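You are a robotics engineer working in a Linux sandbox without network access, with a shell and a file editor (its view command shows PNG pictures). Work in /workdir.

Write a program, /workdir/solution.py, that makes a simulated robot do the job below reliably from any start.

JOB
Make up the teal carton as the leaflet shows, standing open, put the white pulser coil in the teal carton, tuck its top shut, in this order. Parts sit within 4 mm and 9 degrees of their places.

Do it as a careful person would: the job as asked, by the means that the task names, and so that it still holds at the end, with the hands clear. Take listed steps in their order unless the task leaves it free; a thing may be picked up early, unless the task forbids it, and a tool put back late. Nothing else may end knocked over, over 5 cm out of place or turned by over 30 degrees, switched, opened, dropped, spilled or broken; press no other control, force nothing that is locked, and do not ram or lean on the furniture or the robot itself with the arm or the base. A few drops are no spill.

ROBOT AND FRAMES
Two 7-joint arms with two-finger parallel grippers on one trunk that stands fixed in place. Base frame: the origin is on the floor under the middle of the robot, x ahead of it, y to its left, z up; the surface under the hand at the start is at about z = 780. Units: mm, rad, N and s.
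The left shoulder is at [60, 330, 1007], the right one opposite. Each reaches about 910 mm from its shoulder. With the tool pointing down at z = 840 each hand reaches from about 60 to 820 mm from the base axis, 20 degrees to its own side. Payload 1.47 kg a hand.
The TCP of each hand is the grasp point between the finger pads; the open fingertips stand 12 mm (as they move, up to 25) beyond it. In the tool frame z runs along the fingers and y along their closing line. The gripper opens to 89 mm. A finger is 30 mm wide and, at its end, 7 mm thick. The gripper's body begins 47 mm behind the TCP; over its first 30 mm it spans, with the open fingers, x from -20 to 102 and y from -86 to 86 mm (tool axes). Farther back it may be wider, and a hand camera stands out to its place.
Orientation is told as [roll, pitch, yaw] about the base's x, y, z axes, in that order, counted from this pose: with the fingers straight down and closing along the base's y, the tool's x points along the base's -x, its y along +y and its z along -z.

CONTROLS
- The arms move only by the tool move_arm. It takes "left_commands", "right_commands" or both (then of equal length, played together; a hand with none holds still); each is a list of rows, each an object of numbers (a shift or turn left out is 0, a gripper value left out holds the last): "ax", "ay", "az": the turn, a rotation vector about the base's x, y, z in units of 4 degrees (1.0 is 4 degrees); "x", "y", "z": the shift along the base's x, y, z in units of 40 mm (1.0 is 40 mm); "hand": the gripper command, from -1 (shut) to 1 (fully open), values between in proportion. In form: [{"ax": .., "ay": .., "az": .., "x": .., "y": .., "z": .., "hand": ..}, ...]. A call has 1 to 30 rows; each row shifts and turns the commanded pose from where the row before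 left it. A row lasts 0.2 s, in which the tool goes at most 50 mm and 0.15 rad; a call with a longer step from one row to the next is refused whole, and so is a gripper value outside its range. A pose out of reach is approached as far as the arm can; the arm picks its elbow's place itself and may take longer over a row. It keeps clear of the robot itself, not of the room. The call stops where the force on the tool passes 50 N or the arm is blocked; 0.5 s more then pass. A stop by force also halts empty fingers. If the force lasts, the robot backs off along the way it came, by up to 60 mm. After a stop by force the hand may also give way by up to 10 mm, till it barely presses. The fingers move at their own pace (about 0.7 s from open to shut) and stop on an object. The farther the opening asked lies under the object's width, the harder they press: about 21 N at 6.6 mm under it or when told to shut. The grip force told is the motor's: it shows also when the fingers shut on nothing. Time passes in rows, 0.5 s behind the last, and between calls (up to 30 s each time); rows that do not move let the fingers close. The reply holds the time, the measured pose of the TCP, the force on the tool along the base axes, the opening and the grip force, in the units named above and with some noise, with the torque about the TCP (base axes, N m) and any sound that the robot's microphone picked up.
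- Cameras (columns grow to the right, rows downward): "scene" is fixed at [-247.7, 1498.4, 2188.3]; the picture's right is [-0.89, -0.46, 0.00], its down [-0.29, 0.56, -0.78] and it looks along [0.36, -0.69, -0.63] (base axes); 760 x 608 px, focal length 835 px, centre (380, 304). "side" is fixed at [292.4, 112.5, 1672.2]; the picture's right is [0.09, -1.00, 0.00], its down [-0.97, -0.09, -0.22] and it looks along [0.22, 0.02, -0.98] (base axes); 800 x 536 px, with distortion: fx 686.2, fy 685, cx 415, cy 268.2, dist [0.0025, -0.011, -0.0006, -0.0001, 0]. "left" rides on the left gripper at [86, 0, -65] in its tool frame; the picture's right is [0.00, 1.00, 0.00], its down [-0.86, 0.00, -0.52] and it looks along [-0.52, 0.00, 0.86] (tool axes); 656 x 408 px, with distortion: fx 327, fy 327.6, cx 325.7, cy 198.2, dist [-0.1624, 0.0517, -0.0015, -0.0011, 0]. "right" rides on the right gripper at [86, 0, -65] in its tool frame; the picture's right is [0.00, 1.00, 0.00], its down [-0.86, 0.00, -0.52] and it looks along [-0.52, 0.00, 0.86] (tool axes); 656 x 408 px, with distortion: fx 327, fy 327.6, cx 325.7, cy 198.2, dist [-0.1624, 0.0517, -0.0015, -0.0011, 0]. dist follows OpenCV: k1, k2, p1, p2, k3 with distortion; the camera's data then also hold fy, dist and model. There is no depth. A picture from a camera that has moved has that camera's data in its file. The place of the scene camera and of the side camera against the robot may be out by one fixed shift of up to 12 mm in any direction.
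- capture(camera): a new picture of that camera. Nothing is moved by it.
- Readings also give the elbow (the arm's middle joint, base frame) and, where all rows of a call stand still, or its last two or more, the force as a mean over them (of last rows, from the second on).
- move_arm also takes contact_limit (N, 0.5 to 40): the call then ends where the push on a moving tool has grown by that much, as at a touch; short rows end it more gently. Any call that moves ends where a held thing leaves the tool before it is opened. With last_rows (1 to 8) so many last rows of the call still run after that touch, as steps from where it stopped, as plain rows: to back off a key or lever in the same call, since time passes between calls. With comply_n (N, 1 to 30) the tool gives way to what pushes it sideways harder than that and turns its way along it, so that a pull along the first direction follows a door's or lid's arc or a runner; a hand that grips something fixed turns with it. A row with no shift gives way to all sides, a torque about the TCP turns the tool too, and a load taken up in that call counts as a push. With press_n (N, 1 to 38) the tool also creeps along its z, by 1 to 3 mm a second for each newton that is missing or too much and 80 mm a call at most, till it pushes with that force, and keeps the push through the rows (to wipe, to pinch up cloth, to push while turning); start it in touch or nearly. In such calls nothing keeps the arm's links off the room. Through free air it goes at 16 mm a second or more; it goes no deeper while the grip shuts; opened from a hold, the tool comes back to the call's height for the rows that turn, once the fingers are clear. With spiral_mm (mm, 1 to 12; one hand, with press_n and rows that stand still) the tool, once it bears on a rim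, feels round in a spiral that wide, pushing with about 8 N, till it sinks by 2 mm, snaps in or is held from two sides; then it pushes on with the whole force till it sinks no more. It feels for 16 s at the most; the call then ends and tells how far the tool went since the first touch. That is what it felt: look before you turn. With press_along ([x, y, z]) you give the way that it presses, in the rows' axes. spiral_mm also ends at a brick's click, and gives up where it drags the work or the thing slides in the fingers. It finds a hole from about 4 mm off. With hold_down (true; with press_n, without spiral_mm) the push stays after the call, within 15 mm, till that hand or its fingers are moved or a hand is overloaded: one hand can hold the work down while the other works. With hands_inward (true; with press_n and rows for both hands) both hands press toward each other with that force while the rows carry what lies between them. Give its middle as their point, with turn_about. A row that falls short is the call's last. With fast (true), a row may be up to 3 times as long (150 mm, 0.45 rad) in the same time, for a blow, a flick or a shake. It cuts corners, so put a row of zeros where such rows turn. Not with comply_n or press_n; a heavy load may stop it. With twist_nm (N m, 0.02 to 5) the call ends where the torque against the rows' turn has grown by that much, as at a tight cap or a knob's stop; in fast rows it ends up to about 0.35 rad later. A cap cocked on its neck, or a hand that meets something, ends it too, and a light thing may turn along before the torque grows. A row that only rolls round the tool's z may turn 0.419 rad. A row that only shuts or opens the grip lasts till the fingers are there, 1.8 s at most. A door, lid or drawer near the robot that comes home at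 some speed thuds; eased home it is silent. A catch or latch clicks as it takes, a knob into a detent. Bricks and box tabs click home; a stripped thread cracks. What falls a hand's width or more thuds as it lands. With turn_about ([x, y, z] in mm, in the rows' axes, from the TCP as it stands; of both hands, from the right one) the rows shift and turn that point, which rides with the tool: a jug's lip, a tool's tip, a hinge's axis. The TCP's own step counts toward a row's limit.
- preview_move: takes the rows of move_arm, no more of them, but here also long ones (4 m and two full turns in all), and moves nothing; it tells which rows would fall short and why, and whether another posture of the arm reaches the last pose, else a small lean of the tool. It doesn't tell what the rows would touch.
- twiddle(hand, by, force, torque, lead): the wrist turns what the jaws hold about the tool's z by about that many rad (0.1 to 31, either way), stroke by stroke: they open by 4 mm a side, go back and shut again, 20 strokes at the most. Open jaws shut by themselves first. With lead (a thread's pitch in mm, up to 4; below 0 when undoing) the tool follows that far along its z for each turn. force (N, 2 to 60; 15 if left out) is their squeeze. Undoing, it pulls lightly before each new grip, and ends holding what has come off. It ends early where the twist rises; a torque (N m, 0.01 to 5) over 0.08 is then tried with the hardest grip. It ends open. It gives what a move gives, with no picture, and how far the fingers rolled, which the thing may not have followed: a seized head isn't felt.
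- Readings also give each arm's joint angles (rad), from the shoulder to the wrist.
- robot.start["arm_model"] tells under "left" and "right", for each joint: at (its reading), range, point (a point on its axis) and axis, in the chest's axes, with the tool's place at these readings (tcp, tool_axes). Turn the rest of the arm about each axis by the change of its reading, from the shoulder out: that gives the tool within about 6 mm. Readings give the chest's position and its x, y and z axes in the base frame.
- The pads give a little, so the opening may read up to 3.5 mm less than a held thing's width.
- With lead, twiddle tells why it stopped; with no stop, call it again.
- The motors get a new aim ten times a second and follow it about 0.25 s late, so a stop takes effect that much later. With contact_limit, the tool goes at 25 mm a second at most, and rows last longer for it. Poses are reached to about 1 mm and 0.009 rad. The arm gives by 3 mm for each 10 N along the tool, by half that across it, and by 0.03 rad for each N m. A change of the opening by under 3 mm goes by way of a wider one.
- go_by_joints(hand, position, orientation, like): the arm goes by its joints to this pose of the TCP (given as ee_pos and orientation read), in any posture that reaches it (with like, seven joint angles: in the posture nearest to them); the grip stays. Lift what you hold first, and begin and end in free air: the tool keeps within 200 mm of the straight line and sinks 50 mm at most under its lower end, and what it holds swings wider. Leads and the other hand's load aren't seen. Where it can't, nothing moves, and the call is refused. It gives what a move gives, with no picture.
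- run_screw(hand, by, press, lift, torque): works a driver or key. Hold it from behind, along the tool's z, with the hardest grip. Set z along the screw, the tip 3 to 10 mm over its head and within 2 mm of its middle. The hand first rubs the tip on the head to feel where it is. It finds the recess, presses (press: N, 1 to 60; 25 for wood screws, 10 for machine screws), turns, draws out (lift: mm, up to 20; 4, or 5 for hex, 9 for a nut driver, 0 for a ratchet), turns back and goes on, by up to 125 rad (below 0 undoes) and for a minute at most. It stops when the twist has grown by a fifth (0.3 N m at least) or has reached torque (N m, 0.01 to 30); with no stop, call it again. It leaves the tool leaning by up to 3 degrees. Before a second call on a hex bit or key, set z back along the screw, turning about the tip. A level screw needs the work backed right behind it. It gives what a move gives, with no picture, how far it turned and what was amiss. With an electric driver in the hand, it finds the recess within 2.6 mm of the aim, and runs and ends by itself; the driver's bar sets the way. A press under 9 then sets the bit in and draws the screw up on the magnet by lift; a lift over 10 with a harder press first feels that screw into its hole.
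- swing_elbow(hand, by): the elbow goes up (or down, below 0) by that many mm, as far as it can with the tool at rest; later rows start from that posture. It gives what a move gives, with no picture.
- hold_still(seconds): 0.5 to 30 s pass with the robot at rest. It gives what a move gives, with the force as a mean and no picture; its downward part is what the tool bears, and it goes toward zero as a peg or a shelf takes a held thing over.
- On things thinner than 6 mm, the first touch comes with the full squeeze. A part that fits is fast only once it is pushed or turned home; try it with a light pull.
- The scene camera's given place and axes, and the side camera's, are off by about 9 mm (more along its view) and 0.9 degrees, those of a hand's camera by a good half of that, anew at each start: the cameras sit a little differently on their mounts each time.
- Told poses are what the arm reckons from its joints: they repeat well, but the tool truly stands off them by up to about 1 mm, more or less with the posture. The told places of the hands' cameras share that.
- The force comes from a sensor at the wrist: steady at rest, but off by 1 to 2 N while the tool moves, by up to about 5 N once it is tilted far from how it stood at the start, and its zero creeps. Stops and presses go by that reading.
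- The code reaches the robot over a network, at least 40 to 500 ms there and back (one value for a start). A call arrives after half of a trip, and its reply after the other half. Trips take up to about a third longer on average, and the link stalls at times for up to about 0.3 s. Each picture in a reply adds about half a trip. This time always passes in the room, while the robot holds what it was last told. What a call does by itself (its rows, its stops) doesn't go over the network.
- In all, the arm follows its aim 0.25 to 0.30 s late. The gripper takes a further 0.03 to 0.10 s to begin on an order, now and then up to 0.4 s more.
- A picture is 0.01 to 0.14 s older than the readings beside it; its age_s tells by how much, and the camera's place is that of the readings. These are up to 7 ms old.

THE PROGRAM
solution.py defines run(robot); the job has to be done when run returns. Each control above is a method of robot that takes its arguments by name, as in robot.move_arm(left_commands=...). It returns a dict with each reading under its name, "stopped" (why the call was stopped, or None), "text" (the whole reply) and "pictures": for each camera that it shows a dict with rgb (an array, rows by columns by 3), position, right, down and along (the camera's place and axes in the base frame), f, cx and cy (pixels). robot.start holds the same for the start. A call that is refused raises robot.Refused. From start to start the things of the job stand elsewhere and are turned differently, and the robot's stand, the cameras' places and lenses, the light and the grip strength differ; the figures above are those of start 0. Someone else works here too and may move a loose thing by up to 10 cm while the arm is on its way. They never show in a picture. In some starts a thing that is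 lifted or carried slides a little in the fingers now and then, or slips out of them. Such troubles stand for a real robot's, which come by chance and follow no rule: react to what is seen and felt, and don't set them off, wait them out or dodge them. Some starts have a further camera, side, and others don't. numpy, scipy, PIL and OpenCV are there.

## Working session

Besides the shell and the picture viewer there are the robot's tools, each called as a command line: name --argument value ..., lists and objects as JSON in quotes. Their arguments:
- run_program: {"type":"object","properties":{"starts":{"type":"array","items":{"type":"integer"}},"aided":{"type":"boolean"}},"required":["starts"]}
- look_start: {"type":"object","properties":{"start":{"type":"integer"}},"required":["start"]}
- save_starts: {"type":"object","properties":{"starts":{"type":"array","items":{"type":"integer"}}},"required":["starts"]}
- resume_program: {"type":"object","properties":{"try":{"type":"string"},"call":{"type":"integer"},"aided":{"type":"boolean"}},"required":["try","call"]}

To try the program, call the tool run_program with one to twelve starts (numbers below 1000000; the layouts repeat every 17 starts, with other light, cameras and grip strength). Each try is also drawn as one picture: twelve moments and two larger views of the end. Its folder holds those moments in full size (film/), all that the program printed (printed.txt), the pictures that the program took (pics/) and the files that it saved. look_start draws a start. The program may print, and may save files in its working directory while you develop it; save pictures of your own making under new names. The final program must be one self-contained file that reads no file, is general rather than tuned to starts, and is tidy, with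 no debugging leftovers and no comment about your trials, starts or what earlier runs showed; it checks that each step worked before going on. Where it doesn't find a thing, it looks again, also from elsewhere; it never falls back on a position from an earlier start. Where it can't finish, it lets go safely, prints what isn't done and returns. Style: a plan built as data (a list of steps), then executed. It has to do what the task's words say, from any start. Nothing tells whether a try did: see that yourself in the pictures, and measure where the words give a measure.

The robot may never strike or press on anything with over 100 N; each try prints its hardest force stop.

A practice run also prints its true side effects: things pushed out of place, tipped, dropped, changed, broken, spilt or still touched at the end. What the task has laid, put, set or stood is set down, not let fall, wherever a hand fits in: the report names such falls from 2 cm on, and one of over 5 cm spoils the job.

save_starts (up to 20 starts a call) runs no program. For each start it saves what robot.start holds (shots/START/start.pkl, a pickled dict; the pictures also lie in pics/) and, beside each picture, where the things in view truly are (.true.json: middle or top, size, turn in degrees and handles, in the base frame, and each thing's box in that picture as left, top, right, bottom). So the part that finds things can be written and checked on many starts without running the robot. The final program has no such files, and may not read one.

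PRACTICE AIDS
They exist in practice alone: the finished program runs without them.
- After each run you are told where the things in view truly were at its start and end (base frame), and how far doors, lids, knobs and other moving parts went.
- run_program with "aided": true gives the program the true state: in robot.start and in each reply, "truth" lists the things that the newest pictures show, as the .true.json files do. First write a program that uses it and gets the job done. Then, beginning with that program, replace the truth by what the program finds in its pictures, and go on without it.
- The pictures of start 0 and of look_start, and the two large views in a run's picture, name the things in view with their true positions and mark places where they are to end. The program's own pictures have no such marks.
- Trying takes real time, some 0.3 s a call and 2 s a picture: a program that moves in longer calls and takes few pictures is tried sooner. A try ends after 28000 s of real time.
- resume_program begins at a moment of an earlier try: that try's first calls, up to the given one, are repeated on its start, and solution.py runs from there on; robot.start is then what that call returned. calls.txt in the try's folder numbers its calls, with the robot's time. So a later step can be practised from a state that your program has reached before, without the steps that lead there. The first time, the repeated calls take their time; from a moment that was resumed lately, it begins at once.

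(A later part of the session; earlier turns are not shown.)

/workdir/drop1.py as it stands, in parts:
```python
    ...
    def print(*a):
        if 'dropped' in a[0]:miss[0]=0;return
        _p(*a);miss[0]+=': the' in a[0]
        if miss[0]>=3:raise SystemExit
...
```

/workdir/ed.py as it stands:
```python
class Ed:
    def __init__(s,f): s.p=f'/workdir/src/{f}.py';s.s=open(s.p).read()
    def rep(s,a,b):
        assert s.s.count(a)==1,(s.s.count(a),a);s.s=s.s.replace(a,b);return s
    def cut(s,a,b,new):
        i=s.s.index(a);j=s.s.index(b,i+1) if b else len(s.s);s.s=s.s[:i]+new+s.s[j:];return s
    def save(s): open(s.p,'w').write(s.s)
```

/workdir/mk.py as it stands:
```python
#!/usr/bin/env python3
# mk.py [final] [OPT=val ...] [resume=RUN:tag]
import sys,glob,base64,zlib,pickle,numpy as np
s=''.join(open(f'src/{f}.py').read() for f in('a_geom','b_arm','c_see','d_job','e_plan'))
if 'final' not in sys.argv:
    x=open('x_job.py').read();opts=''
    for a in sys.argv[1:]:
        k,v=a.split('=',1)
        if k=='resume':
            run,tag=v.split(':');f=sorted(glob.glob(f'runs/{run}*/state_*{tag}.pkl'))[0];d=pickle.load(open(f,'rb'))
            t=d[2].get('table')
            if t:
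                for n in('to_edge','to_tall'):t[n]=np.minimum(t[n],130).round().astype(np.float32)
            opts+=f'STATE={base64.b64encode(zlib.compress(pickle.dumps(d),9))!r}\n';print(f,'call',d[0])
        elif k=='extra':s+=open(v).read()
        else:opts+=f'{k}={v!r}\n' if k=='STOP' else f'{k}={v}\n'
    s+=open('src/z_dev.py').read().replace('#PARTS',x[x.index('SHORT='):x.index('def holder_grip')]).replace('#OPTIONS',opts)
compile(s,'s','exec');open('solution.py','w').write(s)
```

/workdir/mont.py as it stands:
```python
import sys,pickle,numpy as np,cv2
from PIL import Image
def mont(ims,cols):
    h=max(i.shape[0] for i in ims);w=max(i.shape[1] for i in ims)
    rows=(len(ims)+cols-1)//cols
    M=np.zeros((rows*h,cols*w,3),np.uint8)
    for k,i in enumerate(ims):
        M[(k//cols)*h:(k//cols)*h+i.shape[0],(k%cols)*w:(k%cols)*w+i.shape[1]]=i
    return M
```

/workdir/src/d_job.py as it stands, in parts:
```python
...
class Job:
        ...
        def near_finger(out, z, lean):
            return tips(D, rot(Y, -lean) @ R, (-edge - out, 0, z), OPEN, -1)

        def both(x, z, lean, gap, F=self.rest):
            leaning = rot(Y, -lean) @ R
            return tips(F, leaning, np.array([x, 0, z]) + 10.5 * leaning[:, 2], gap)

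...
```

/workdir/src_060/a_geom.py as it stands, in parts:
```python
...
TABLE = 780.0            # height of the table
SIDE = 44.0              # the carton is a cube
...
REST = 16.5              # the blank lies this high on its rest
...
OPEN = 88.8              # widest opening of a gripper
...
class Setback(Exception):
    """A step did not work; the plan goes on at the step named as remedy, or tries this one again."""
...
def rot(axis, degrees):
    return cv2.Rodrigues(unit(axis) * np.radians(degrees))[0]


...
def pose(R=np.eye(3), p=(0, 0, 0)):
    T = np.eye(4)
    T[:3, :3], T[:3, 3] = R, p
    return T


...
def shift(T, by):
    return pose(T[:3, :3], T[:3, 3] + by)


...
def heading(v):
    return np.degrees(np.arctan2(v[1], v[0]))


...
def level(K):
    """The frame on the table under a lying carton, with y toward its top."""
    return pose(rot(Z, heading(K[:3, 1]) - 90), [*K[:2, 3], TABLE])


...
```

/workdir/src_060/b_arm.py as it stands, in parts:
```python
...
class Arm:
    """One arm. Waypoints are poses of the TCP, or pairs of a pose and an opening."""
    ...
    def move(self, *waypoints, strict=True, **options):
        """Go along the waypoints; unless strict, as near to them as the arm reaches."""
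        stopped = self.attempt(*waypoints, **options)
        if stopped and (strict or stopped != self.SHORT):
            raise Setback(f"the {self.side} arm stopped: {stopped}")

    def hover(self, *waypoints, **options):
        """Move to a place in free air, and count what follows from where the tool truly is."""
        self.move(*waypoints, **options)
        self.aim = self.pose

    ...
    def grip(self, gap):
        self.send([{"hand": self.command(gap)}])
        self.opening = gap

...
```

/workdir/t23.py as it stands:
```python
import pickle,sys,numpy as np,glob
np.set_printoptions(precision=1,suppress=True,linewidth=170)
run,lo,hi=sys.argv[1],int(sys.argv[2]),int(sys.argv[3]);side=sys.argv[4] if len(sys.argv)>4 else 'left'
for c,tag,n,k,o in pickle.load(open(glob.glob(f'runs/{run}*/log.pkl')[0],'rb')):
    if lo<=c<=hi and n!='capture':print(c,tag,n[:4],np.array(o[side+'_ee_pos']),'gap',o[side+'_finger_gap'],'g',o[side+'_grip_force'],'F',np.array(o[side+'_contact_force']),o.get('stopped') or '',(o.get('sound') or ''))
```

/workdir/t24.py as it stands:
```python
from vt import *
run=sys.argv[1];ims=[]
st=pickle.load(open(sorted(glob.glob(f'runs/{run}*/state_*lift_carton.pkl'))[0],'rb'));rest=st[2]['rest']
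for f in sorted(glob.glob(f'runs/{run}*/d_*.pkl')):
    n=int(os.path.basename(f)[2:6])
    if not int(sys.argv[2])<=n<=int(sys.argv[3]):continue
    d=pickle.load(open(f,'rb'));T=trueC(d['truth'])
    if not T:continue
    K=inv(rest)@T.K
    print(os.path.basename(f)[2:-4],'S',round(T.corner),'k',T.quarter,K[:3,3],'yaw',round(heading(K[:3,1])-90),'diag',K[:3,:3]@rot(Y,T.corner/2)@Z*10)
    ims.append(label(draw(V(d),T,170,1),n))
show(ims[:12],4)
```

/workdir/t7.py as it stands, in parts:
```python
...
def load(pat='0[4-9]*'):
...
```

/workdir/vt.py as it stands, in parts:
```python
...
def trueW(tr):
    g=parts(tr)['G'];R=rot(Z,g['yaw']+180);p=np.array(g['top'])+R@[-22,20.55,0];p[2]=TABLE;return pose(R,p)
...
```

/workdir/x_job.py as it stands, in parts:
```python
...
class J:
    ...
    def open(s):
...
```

View /workdir/v/a.png

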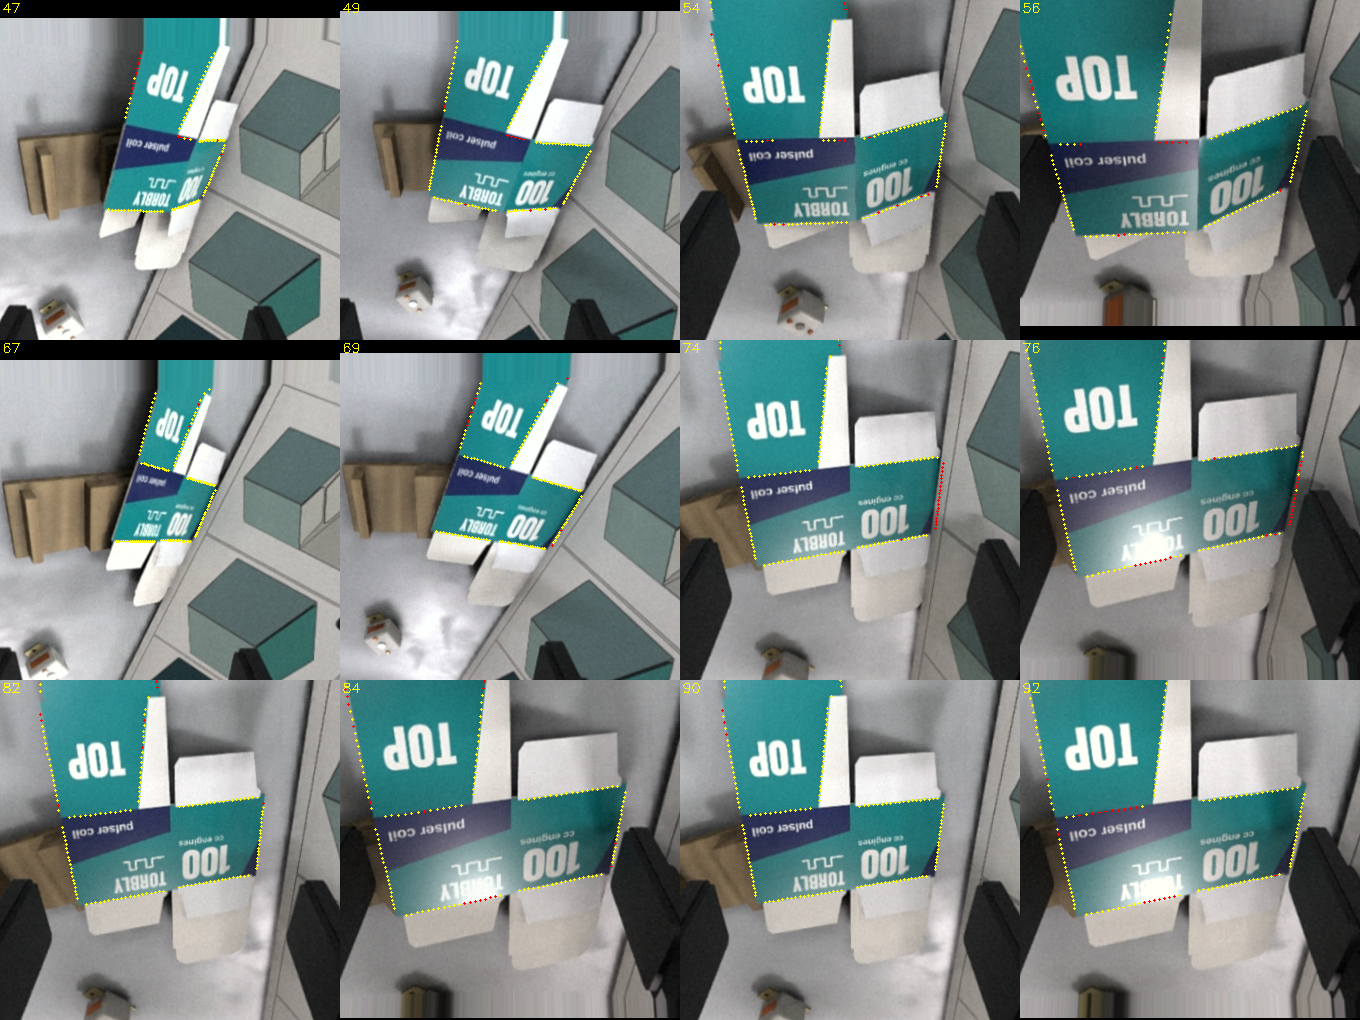

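```bash
cd /workdir && cat > t25.py <<'E'
from vt import *
for n in range(17):
    tr=[]
    for c in ('left','right','scene'):tr+=json.load(open(f'shots/{n}/pics/000_{c}.true.json'))['things']
    lf=[t for t in tr if 'leaflet' in t['name']]
    if n==0:print(lf[:1], sorted({t['name'] for t in tr}))
    W=trueW(tr)
    if lf:
        t=lf[0];c=np.array(t.get('centre',t.get('top')));R=rot(Z,t['yaw'])
        print(n,W[:2,3].round(),round(heading(W[:3,0])),c,t['yaw'],t.get('tilt'),(c-W[:3,3])@R)
E
python3 t25.py
```

```text
[] ['back box flap', 'carton panel', 'left box flap', 'sealed carton', 'side panel', 'teal carton', 'top lid', 'top tuck', 'white pulser coil']
7 [480. 126.] 67 [753. 154. 913.] -47.0 0 [165.2 218.6 133. ]
11 [537. 223.] -32 [738.  54. 913.] -88.0 0 [176.  194.7 133. ]
```

```bash
cd /workdir && cat > e1.py <<'E'
from ed import Ed
e=Ed('d_job')
e.rep("""        arm.move(near_finger(-4.5, -13, 15), near_finger(-4.5, -13, 6.5), near_finger(-4.5, -11, 0.5), step=5, turn=0.03)
""","""        arm.move(*[near_finger(-4.5, z, lean) for z, lean in ((-13, 15), (-13, 6.5), (-11, 0.5))],
                 step=5, turn=0.03, contact_limit=6)
""")
e.rep("""both(24, 58, 12, 37), step=35, turn=0.145)
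        arm.attempt(both(18.8, 54.6, 22, 37), step=10)""","""both(3, 57, 8, 37), step=35, turn=0.145)
        arm.attempt(both(24, 58.5, 10, 37), both(18.8, 54.6, 22, 37), step=12)""")
e.rep("""        if blank.K[2, 3] < D[2, 3] - 7:
            raise Setback("the flat carton has fallen off its rest", "find the carton")""","""        if np.linalg.norm((blank.K - self.rest)[:2, 3]) > 45 or blank.K[2, 3] < D[2, 3] - 7:
            raise Setback("the flat carton has slid off its rest")""")
e.save()
E
python3 e1.py; cat > slip1.py <<'E'


def hook():
    n=[1];_a=Arm.attempt
    def attempt(s,*w,**o):
        if o.get('turn')==0.145 and n[0]:
            n[0]-=1;_a(s,w[0],**o);s.grip(OPEN);s.hover(shift(s.aim,30*Z));raise Setback('emulated slip','lift the carton')
        return _a(s,*w,**o)
    Arm.attempt=attempt
E
./mk.py extra=slip1.py STOP=square
```

```text
(no output)
```

run_program --starts '[14]' --aided true

```text
start 14: the program ran to its end; ended at 177 s after 102 calls; force stops 0; side effects: none; picture: runs/062_start14/film.png
truly, at the start (base frame, mm): white pulser coil middle [573.0, -77.0, 790.0], turned 130.0 degrees; teal carton top [600.0, 33.0, 819.0], turned -166.0 degrees; top tuck middle [536.0, 113.0, 802.0], turned to 0.0 degrees (shut 90.0, open 0.0); top lid middle [542.0, 86.0, 802.0], turned to 0.0 degrees (shut 90.0, open 0.0); top far-side dust flap middle [587.0, 84.0, 800.0], turned to 0.0 degrees (shut 90.0, open 0.0); carton panel middle [553.0, 43.0, 802.0], turned to 6.0 degrees (shut 0.0, open 90.0); side panel middle [553.0, 43.0, 799.0], turned to 6.0 degrees (shut 0.0, open 90.0); back box flap middle [565.0, -344.0, 915.0], turned to -18.0 degrees (shut 90.0, open -18.0); carton panel middle [596.0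, 53.0, 800.0], turned to 6.0 degrees (shut 0.0, open 90.0); bottom label-side dust flap middle [559.0, 11.0, 799.0], turned to -0.0 degrees (shut 90.0, open 0.0); blank rest middle [577.0, 48.0, 789.0], turned -76.0 degrees; left box flap middle [456.0, -430.0, 912.0], turned to -18.0 degrees (shut 90.0, open -18.0); bottom far-side dust flap middle [604.0, 22.0, 799.0], turned to 0.0 degrees (shut 90.0, open 0.0); sealed carton middle [495.0, -383.0, 850.0], turned 0.0 degrees; bottom lid middle [606.0, 10.0, 796.0], turned to -0.0 degrees (shut 90.0, open 0.0); bottom tuck middle [613.0, -17.0, 796.0], turned to -0.0 degrees (shut 90.0, open 0.0)
truly, at the end (base frame, mm): teal carton middle [574.0, 49.0, 795.0], turned -166.0 degrees; white pulser coil middle [573.0, -77.0, 790.0], turned 130.0 degrees; teal carton top [570.0, 27.0, 816.0], turned -166.0 degrees; carton panel middle [557.0, 45.0, 836.0], turned to 90.5 degrees (shut 0.0, open 90.0); top lid middle [546.0, 88.0, 836.0], turned to 0.8 degrees (shut 90.0, open 0.0); top tuck middle [540.0, 115.0, 836.0], turned to 0.0 degrees (shut 90.0, open 0.0); top far-side dust flap middle [577.0, 84.0, 826.0], turned to 0.0 degrees (shut 90.0, open 0.0); carton panel middle [585.0, 52.0, 825.0], turned to 90.5 degrees (shut 0.0, open 90.0); bottom far-side dust flap middle [594.0, 21.0, 824.0], turned to 0.0 degrees (shut 90.0, open 0.0); side panel middle [546.0, 42.0, 807.0], turned to 90.5 degrees (shut 0.0, open 90.0); top label-side dust flap middle [538.0, 74.0, 806.0], turned to -0.0 degrees (shut 90.0, open 0.0); bottom label-side dust flap middle [553.0, 11.0, 808.0], turned to -0.0 degrees (shut 90.0, open 0.0); blank rest middle [578.0, 49.0, 789.0], turned -76.0 degrees; bottom lid middle [585.0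, 6.0, 795.0], turned to -0.6 degrees (shut 90.0, open 0.0); bottom tuck middle [592.0, -20.0, 795.0], turned to -0.0 degrees (shut 90.0, open 0.0); carton leaflet middle [744.0, -58.0, 913.0], turned -92.0 degrees
truly, parts that move: top tuck turns from 90 (shut) to 0 (open) degrees: 0 at the start, 0 to 0 on the way, 0 at the end; top lid turns from 90 (shut) to 0 (open) degrees: 0 at the start, 0 to 0.8 on the way, 0.8 at the end; top far-side dust flap turns from 90 (shut) to 0 (open) degrees: 0 at the start, 0 to 0 on the way, 0 at the end; carton panel turns from 0 (shut) to 90 (open) degrees: 6 at the start, 6 to 6 on the way, 6 at the end; side panel turns from 0 (shut) to 90 (open) degrees: 6 at the start, 5.9 to 128.3 on the way, 90.5 at the end; back box flap turns from 90 (shut) to -18 (open) degrees: -18 at the start, -18 to -18 on the way, -18 at the end; carton panel turns from 0 (shut) to 90 (open) degrees: 6 at the start, 6 to 6 on the way, 6 at the end; bottom label-side dust flap turns from 90 (shut) to 0 (open) degrees: -0 at the start, -0 to -0 on the way, -0 at the end
2 survey: spot [ 527. -178.] 23 mount [-2.3  1.1  0.4] coil err [-1.3  0.3]
open the blank: emulated slip
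45 lift_carton: refit 0.25 k3 S90 tilt0 [18,-23,13,14,26,-17]
lift the carton: the carton does not lie where it was
52 find_carton: short [556.  80. 984.] 40 [ -2. -10.  -2.] [ 0.5  1.   0.5  0.5 -0.3  1.9  0.3] short [482. 101. 968.] 160 [ 67. -32.  12.] [ 0.6  1.1  0.4  0.4 -0.3  1.9  0.2] locate 0.76 k3 S90 tilt0 [0,0,-1,0,0,0] short [ 549.   69. 1000.] 32 [ -1.  -1. -17.] [ 0.6  1.   0.4  0.4 -0.3  1.9  0.2]
find the carton: the right arm stopped: it fell short
68 find_carton: short [ 548.   68. 1053.] 32 [ -2.  -1. -64.] [ 0.6  1.   0.4  0.4 -0.3  1.9  0.2] short [559.  77. 984.] 39 [ -4. -10.  -3.] [ 0.6  1.1  0.5  0.3 -0.3  1.9  0.3] short [485.  99. 968.] 159 [ 68. -33.  12.] [ 0.6  1.   0.4  0.5 -0.3  1.9  0.2] locate 0.75 k3 S90 tilt0 [0,0,-1,0,0,0] short [ 553.   66. 1000.] 29 [ -1.  -1. -15.] [ 0.6  1.   0.4  0.4 -0.2  1.9  0.2]
find the carton: the right arm stopped: it fell short
84 find_carton: short [ 552.   66. 1055.] 28 [ -1.  -1. -67.] [ 0.6  1.   0.4  0.4 -0.2  1.9  0.2] short [ 551.   65. 1000.] 28 [ -1.  -1. -10.] [ 0.6  1.   0.3  0.5 -0.2  1.9  0.2]
find the carton: the right arm stopped: it fell short
88 find_carton: short [ 550.   64. 1060.] 29 [ -1.  -2. -64.] [ 0.6  1.   0.3  0.4 -0.2  1.9  0.2] short [559.  77. 984.] 39 [ -2. -11.  -3.] [ 0.5  1.1  0.5  0.4 -0.3  1.9  0.4] short [485.  99. 968.] 159 [ 70. -34.  12.] [ 0.5  1.   0.4  0.4 -0.2  1.9  0.3] locate 0.75 k3 S90 tilt0 [0,0,0,0,0,0] short [ 555.   65. 1000.] 25 [ -0.  -1. -17.] [ 0.6  1.   0.4  0.4 -0.2  1.9  0.3]
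find the carton: the right arm stopped: it fell short
Not done: lift the carton, square the carton, crease the bottom tuck, fold the bottom dust flaps, tuck the bottom shut, turn the carton over, crease the top tuck, lay the top lid back, widen the opening, stand the carton, pick up the coil, put the coil in, steady the carton, fold the top dust flaps, tuck the top shut, let go
calls 102 t 177
```

```bash
cd /workdir && python3 t23.py 062_start14 35 48 | cut -c1-190; python3 t24.py 062_start14 33 50
```

```text
35 open_blank move [567.8  46.6 809.8] gap 88.7 g 0.1 F [-0.3  0.1  0.1]  
37 open_blank move [579.1  49.2 799.9] gap 88.7 g 0.1 F [-0.9  0.4 -0.1]  
38 open_blank move [579.3  49.2 801.2] gap 87.7 g 20.0 F [-0.3  0.7  2.1]  
39 open_blank move [576.1  48.6 826.6] gap 36.7 g 0.3 F [-0.1  0.3 -0.1] stopped in row 1 (left hand): the held thing left the tool; the commanded pose is now the measured one 
40 open_blank move [576.1  48.5 826.7] gap 36.7 g 0.2 F [0.1 0.7 0. ]  
41 open_blank move [576.1  48.5 826.6] gap 88.4 g 0.1 F [-0.1  0.5 -0.2]  
42 open_blank move [575.7  48.8 856.3] gap 88.4 g 0.0 F [0.1 0.6 0. ]  
43 open_blank move [575.9  48.6 856.6] gap 88.4 g 0.0 F [ 0.3  0.1 -0.1]  
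44 open_blank move [575.9  48.6 856.6] gap 88.4 g 0.1 F [ 0.   0.3 -0.2]  
45 open_blank move [571.8  47.2 906.2] gap 88.4 g 0.0 F [-0.1  0.5 -0.6]  
46 lift_carton move [534.2  27.9 886. ] gap 76.5 g 0.1 F [-0.1  0.4  0. ]  
48 lift_carton move [576.   39.5 896.7] gap 76.5 g 0.0 F [-0.4  0.8  0.1]  
0034_open_blank S 6 k 3 [-0.1 -0.2 19. ] yaw 0 diag [10.   0.  -0.5]
0036_open_blank S 6 k 3 [-0.1 -0.2 19. ] yaw 0 diag [10.   0.  -0.5]
0047_lift_carton S 90 k 3 [-9.   1.4 36.1] yaw 0 diag [ 9.3  0.1 -3.7]
0049_lift_carton S 90 k 3 [-9.   1.4 36.1] yaw 0 diag [ 9.3  0.1 -3.7]
```

```bash
cd /workdir && cat > e1.py <<'E'
from ed import Ed
e=Ed('d_job')
e.rep("both(1, 22, 8, 78, D)[0], both(3, 57, 8, 37)","both(3, 22, 8, 78, D)[0], both(6, 57, 8, 37)")
e.rep("arm.hover(shift(arm.aim, (0, 0, max(1000 - arm.aim[2, 3], 0))))","arm.rise(TABLE + 220)")
e.rep("""        self.right.hover(shift(self.right.aim, max(TABLE + 150 - under[2], 0) * Z))
""","""        self.right.rise(TABLE + 150)
""")
e.rep("""            self.right.attempt(shift(self.right.pose, 70 * Z), step=15)
""","""            self.right.rise(min(self.right.pose[2, 3] + 70, TABLE + 300), step=15)
""")
e.save()
Ed('b_arm').rep('''    def back_off(self''','''    def rise(self, height, **options):
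        if self.aim[2, 3] < height:
            self.hover(shift(self.aim, (height - self.aim[2, 3]) * Z), strict=False, **options)

    def back_off(self''').save()
E
python3 e1.py; cat > slip1.py <<'E'


def hook():
    n=[1];_a=Arm.attempt;_g=Arm.grip
    def grip(s,g):_g(s,73 if g==37 and n[0] else g)
    Arm.grip=grip
    def attempt(s,*w,**o):
        if o.get('turn')==0.145 and n[0]:
            n[0]-=1;_a(s,shift(w[0],s.aim[:3,1]*np.sign(s.aim[0,1])*10),**o);s.hover((shift(s.aim,-8*Z),OPEN),step=2);s.hover(shift(s.aim,30*Z));raise Setback('emulated slip','lift the carton')
        return _a(s,*w,**o)
    Arm.attempt=attempt
E
./mk.py extra=slip1.py STOP=square resume=062_start14:open_blank
```

```text
runs/062_start14/state_0032_open_blank.pkl call 32
```

resume_program --try "062_start14" --call 32 --aided true

```text
start 14: the program ran to its end; ended at 105 s after 38 calls; force stops 0; side effects: none; picture: runs/063_start14/film.png
truly, at the start (base frame, mm): white pulser coil middle [573.0, -77.0, 790.0], turned 130.0 degrees; teal carton top [600.0, 33.0, 819.0], turned -166.0 degrees; top tuck middle [536.0, 113.0, 802.0], turned to 0.0 degrees (shut 90.0, open 0.0); top lid middle [542.0, 86.0, 802.0], turned to 0.0 degrees (shut 90.0, open 0.0); top far-side dust flap middle [587.0, 84.0, 800.0], turned to 0.0 degrees (shut 90.0, open 0.0); carton panel middle [553.0, 43.0, 802.0], turned to 6.0 degrees (shut 0.0, open 90.0); side panel middle [553.0, 43.0, 799.0], turned to 6.0 degrees (shut 0.0, open 90.0); back box flap middle [565.0, -344.0, 915.0], turned to -18.0 degrees (shut 90.0, open -18.0); carton panel middle [596.0, 53.0, 800.0], turned to 6.0 degrees (shut 0.0, open 90.0); bottom label-side dust flap middle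 [559.0, 11.0, 799.0], turned to -0.0 degrees (shut 90.0, open 0.0); blank rest middle [577.0, 48.0, 789.0], turned -76.0 degrees; left box flap middle [456.0, -430.0, 912.0], turned to -18.0 degrees (shut 90.0, open -18.0); bottom far-side dust flap middle [604.0, 22.0, 799.0], turned to 0.0 degrees (shut 90.0, open 0.0); sealed carton middle [495.0, -383.0, 850.0], turned 0.0 degrees; bottom lid middle [606.0, 10.0, 796.0], turned to -0.0 degrees (shut 90.0, open 0.0); bottom tuck middle [613.0, -17.0, 796.0], turned to -0.0 degrees (shut 90.0, open 0.0)
truly, at the end (base frame, mm): teal carton middle [616.0, 60.0, 796.0], turned -167.0 degrees; white pulser coil middle [573.0, -77.0, 790.0], turned 130.0 degrees; teal carton top [620.0, 40.0, 819.0], turned -167.0 degrees; carton panel middle [575.0, 50.0, 810.0], turned to 17.1 degrees (shut 0.0, open 90.0); carton panel middle [617.0, 60.0, 804.0], turned to 17.1 degrees (shut 0.0, open 90.0); blank rest middle [582.0, 49.0, 789.0], turned -76.0 degrees; bottom label-side dust flap middle [580.0, 18.0, 803.0], turned to -0.0 degrees (shut 90.0, open 0.0); top far-side dust flap middle [608.0, 91.0, 804.0], turned to 0.0 degrees (shut 90.0, open 0.0); bottom far-side dust flap middle [625.0, 29.0, 803.0], turned to 0.0 degrees (shut 90.0, open 0.0); top lid middle [565.0, 93.0, 810.0], turned to 0.3 degrees (shut 90.0, open 0.0); bottom lid middle [626.0, 16.0, 796.0], turned to -2.1 degrees (shut 90.0, open 0.0); top tuck middle [559.0, 120.0, 810.0], turned to 0.1 degrees (shut 90.0, open 0.0); bottom tuck middle [632.0, -11.0, 795.0], turned to -0.0 degrees (shut 90.0, open 0.0); carton leaflet middle [744.0, -58.0, 913.0], turned -92.0 degrees; left box flap middle [456.0, -430.0, 912.0], turned to -18.0 degrees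 (shut 90.0, open -18.0); back box flap middle [565.0, -344.0, 915.0], turned to -18.0 degrees (shut 90.0, open -18.0)
truly, parts that move: top tuck turns from 90 (shut) to 0 (open) degrees: 0 at the start, 0 to 0.1 on the way, 0.1 at the end; top lid turns from 90 (shut) to 0 (open) degrees: 0 at the start, -0.1 to 0.3 on the way, 0.3 at the end; top far-side dust flap turns from 90 (shut) to 0 (open) degrees: 0 at the start, 0 to 0 on the way, 0 at the end; carton panel turns from 0 (shut) to 90 (open) degrees: 6 at the start, 6 to 6 on the way, 6 at the end; side panel turns from 0 (shut) to 90 (open) degrees: 6 at the start, 5.4 to 69 on the way, 17.1 at the end; back box flap turns from 90 (shut) to -18 (open) degrees: -18 at the start, -18 to -18 on the way, -18 at the end; carton panel turns from 0 (shut) to 90 (open) degrees: 6 at the start, 6 to 6 on the way, 6 at the end; bottom label-side dust flap turns from 90 (shut) to 0 (open) degrees: -0 at the start, -0 to -0 on the way, -0 at the end
open the blank: emulated slip
44 lift_carton: refit 0.97 k3 S19 tilt-0 [0,0,0,0,0,0]
lift the carton: the carton has folded flat again
50 open_blank: <stopped in row 4 (left hand): the force on the tool changed >
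open the blank: the left arm stopped: stopped in row 4 (left hand): the force on the tool changed by as much as was asked; the commanded pose now lies on the row's line, as far along as the tool got
57 open_blank: <stopped in row 3 (left hand): the force on the tool changed >
open the blank: the left arm stopped: stopped in row 3 (left hand): the force on the tool changed by as much as was asked; the commanded pose now lies on the row's line, as far along as the tool got
64 open_blank: <stopped in row 4 (left hand): the force on the tool changed >
open the blank: the left arm stopped: stopped in row 4 (left hand): the force on the tool changed by as much as was asked; the commanded pose now lies on the row's line, as far along as the tool got
Not done: open the blank, lift the carton, square the carton, crease the bottom tuck, fold the bottom dust flaps, tuck the bottom shut, turn the carton over, crease the top tuck, lay the top lid back, widen the opening, stand the carton, pick up the coil, put the coil in, steady the carton, fold the top dust flaps, tuck the top shut, let go
calls 70 t 105
```

```bash
cd /workdir && python3 t23.py 063_start14 49 72 | cut -c1-120; cp runs/062_start14/state_0045_lift_carton.pkl /tmp/; python3 t24.py 063_start14 33 70
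```

```text
49 lift_carton move [576.5  39.7 896.4] gap 75.5 g 0.1 F [-0.6  0.7  0. ]  
50 lift_carton move [575.   48.4 945.9] gap 75.5 g 0.0 F [-0.3  0.4  0.4]  
51 open_blank move [590.   53.4 846. ] gap 88.7 g 0.1 F [-0.1  0.6 -0.8]  
53 open_blank move [586.4  53.2 815.1] gap 88.7 g 0.2 F [0.2 0.7 0.7]  
55 open_blank move [591.3  54.  815. ] gap 88.7 g 0.1 F [-0.3  0.2 -0.7] stopped in row 4 (left hand): the force on the 
56 open_blank move [593.1  54.7 815.1] gap 88.7 g 0.1 F [-0.2  0.4 -0.1]  
57 open_blank move [591.6  54.8 866.5] gap 88.7 g 0.2 F [-0.4  0.2  0. ]  
58 open_blank move [590.8  54.  847.7] gap 88.7 g 0.1 F [-0.3  0.  -0.6]  
60 open_blank move [586.9  52.5 814.9] gap 88.7 g 0.8 F [-0.3  0.5  0.7]  
62 open_blank move [591.5  53.7 815.6] gap 88.7 g 0.0 F [-0.3  0.5 -0.1] stopped in row 3 (left hand): the force on the 
63 open_blank move [593.1  54.3 815.8] gap 88.7 g 0.0 F [-0.3  0.4 -0.2]  
64 open_blank move [590.1  53.8 866. ] gap 88.7 g 0.1 F [-0.3  0.5 -0.5]  
65 open_blank move [591.2  54.8 846.6] gap 88.7 g 0.1 F [-0.2  0.4 -0.2]  
67 open_blank move [586.   52.4 813.9] gap 88.7 g 0.0 F [-0.4  0.6 -0.2]  
69 open_blank move [592.7  53.6 814.7] gap 88.7 g 0.1 F [-0.3  0.  -0.3] stopped in row 4 (left hand): the force on the 
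70 open_blank go_b [592.7  53.3 814.8] gap 88.7 g 0.1 F [-0.1  0.5 -0.4]  
0034_open_blank S 6 k 3 [-0.1 -0.2 19. ] yaw 0 diag [10.   0.  -0.5]
0036_open_blank S 6 k 3 [-0.1 -0.2 19. ] yaw 0 diag [10.   0.  -0.5]
0046_lift_carton S 19 k 3 [17.   1.9 24. ] yaw 0 diag [ 9.9 -0.  -1.7]
0048_lift_carton S 19 k 3 [17.   1.9 24. ] yaw 0 diag [ 9.9 -0.  -1.7]
0052_open_blank S 19 k 3 [17.   1.9 24. ] yaw 0 diag [ 9.9 -0.  -1.7]
0054_open_blank S 19 k 3 [17.   1.9 24. ] yaw 0 diag [ 9.9 -0.  -1.7]
0059_open_blank S 18 k 3 [18.9  1.6 24. ] yaw 0 diag [ 9.9 -0.1 -1.6]
0061_open_blank S 18 k 3 [18.9  1.6 24. ] yaw 0 diag [ 9.9 -0.1 -1.6]
0066_open_blank S 18 k 3 [20.9  1.6 23.2] yaw 0 diag [ 9.9 -0.1 -1.5]
0068_open_blank S 18 k 3 [20.9  1.6 23.2] yaw 0 diag [ 9.9 -0.1 -1.5]
```

```bash
cd /workdir && cat > e1.py <<'E'
from ed import Ed
e=Ed('d_job')
e.cut("        edge, height = SIDE","        if np.linalg.norm((blank.K - self.rest)","""        edge, thick = SIDE * np.cos(np.radians(blank.corner / 2)), SIDE * np.sin(np.radians(blank.corner))
        deep = 13 if blank.corner < 12 else np.clip(thick - 5, 4, 11)   # a blank that has slid is reached over the rest's rib
        D = level(blank.K) @ pose(rot(Y, -slope), (REST + thick / 2) * Z)   # x runs from one folded edge to the other
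""")
e.rep("near_finger(3.5, -13, 15), step=5","near_finger(3.5, -deep, 15), step=5")
e.rep("""        arm.move(*[near_finger(-4.5, z, lean) for z, lean in ((-13, 15), (-13, 6.5), (-11, 0.5))],
""","""        arm.move(near_finger(-4.5, -deep, 15), near_finger(-4.5, -deep, 6.5), near_finger(-4.5, -min(deep, 11), 0.5),
""")
e.save()
E
python3 e1.py; ./mk.py STOP=square resume=063_start14:0050_open_blank
```

```text
runs/063_start14/state_0050_open_blank.pkl call 50
```

resume_program --try "063_start14" --call 50 --aided true

```text
start 14: the program ran to its end; ended at 139 s after 37 calls; force stops 0; side effects: teal carton is still touched; teal carton  back is still touched; picture: runs/064_start14/film.png
truly, at the start (base frame, mm): white pulser coil middle [573.0, -77.0, 790.0], turned 130.0 degrees; teal carton top [600.0, 33.0, 819.0], turned -166.0 degrees; top tuck middle [536.0, 113.0, 802.0], turned to 0.0 degrees (shut 90.0, open 0.0); top lid middle [542.0, 86.0, 802.0], turned to 0.0 degrees (shut 90.0, open 0.0); top far-side dust flap middle [587.0, 84.0, 800.0], turned to 0.0 degrees (shut 90.0, open 0.0); carton panel middle [553.0, 43.0, 802.0], turned to 6.0 degrees (shut 0.0, open 90.0); side panel middle [553.0, 43.0, 799.0], turned to 6.0 degrees (shut 0.0, open 90.0); back box flap middle [565.0, -344.0, 915.0], turned to -18.0 degrees (shut 90.0, open -18.0); carton panel middle [596.0, 53.0, 800.0], turned to 6.0 degrees (shut 0.0, open 90.0); bottom label-side dust flap middle [559.0, 11.0, 799.0], turned to -0.0 degrees (shut 90.0, open 0.0); blank rest middle [577.0, 48.0, 789.0], turned -76.0 degrees; left box flap middle [456.0, -430.0, 912.0], turned to -18.0 degrees (shut 90.0, open -18.0); bottom far-side dust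 flap middle [604.0, 22.0, 799.0], turned to 0.0 degrees (shut 90.0, open 0.0); sealed carton middle [495.0, -383.0, 850.0], turned 0.0 degrees; bottom lid middle [606.0, 10.0, 796.0], turned to -0.0 degrees (shut 90.0, open 0.0); bottom tuck middle [613.0, -17.0, 796.0], turned to -0.0 degrees (shut 90.0, open 0.0)
truly, at the end (base frame, mm): teal carton middle [549.0, -171.0, 952.0], turned -67.0 degrees; white pulser coil middle [573.0, -77.0, 790.0], turned 130.0 degrees; teal carton top [528.0, -179.0, 972.0], turned -67.0 degrees; carton panel middle [519.0, -159.0, 952.0], turned to 90.2 degrees (shut 0.0, open 90.0); top far-side dust flap middle [518.0, -159.0, 919.0], turned to 0.0 degrees (shut 90.0, open 0.0); carton panel middle [507.0, -188.0, 952.0], turned to 90.2 degrees (shut 0.0, open 90.0); bottom far-side dust flap middle [520.0, -158.0, 984.0], turned to 3.0 degrees (shut 90.0, open 0.0); side panel middle [537.0, -200.0, 952.0], turned to 90.2 degrees (shut 0.0, open 90.0); top lid middle [507.0, -188.0, 907.0], turned to 0.2 degrees (shut 90.0, open 0.0); top label-side dust flap middle [538.0, -200.0, 920.0], turned to -0.0 degrees (shut 90.0, open 0.0); bottom label-side dust flap middle [536.0, -200.0, 984.0], turned to -0.0 degrees (shut 90.0, open 0.0); bottom lid middle [549.0, -170.0, 996.0], turned to -2.1 degrees (shut 90.0, open 0.0); bottom tuck middle [550.0, -169.0, 1024.0], turned to -0.0 degrees (shut 90.0, open 0.0); top tuck middle [508.0, -189.0, 880.0], turned to 0.1 degrees (shut 90.0, open 0.0); back box flap middle [565.0, -344.0, 915.0], turned to -18.0 degrees (shut 90.0, open -18.0); sealed carton middle [542.0, -383.0, 850.0], turned 0.0 degrees
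truly, parts that move: top tuck turns from 90 (shut) to 0 (open) degrees: 0 at the start, 0 to 0.1 on the way, 0.1 at the end; top lid turns from 90 (shut) to 0 (open) degrees: 0 at the start, -0.1 to 0.2 on the way, 0.2 at the end; top far-side dust flap turns from 90 (shut) to 0 (open) degrees: 0 at the start, 0 to 0 on the way, 0 at the end; carton panel turns from 0 (shut) to 90 (open) degrees: 6 at the start, 6 to 6 on the way, 6 at the end; side panel turns from 0 (shut) to 90 (open) degrees: 6 at the start, 6 to 92.2 on the way, 90.2 at the end; back box flap turns from 90 (shut) to -18 (open) degrees: -18 at the start, -18 to -18 on the way, -18 at the end; carton panel turns from 0 (shut) to 90 (open) degrees: 6 at the start, 6 to 6 on the way, 6 at the end; bottom label-side dust flap turns from 90 (shut) to 0 (open) degrees: -0 at the start, -0 to -0 on the way, -0 at the end
calls 87 t 138
```

```bash
cd /workdir
./mk.py
```

```text
(no output)
```

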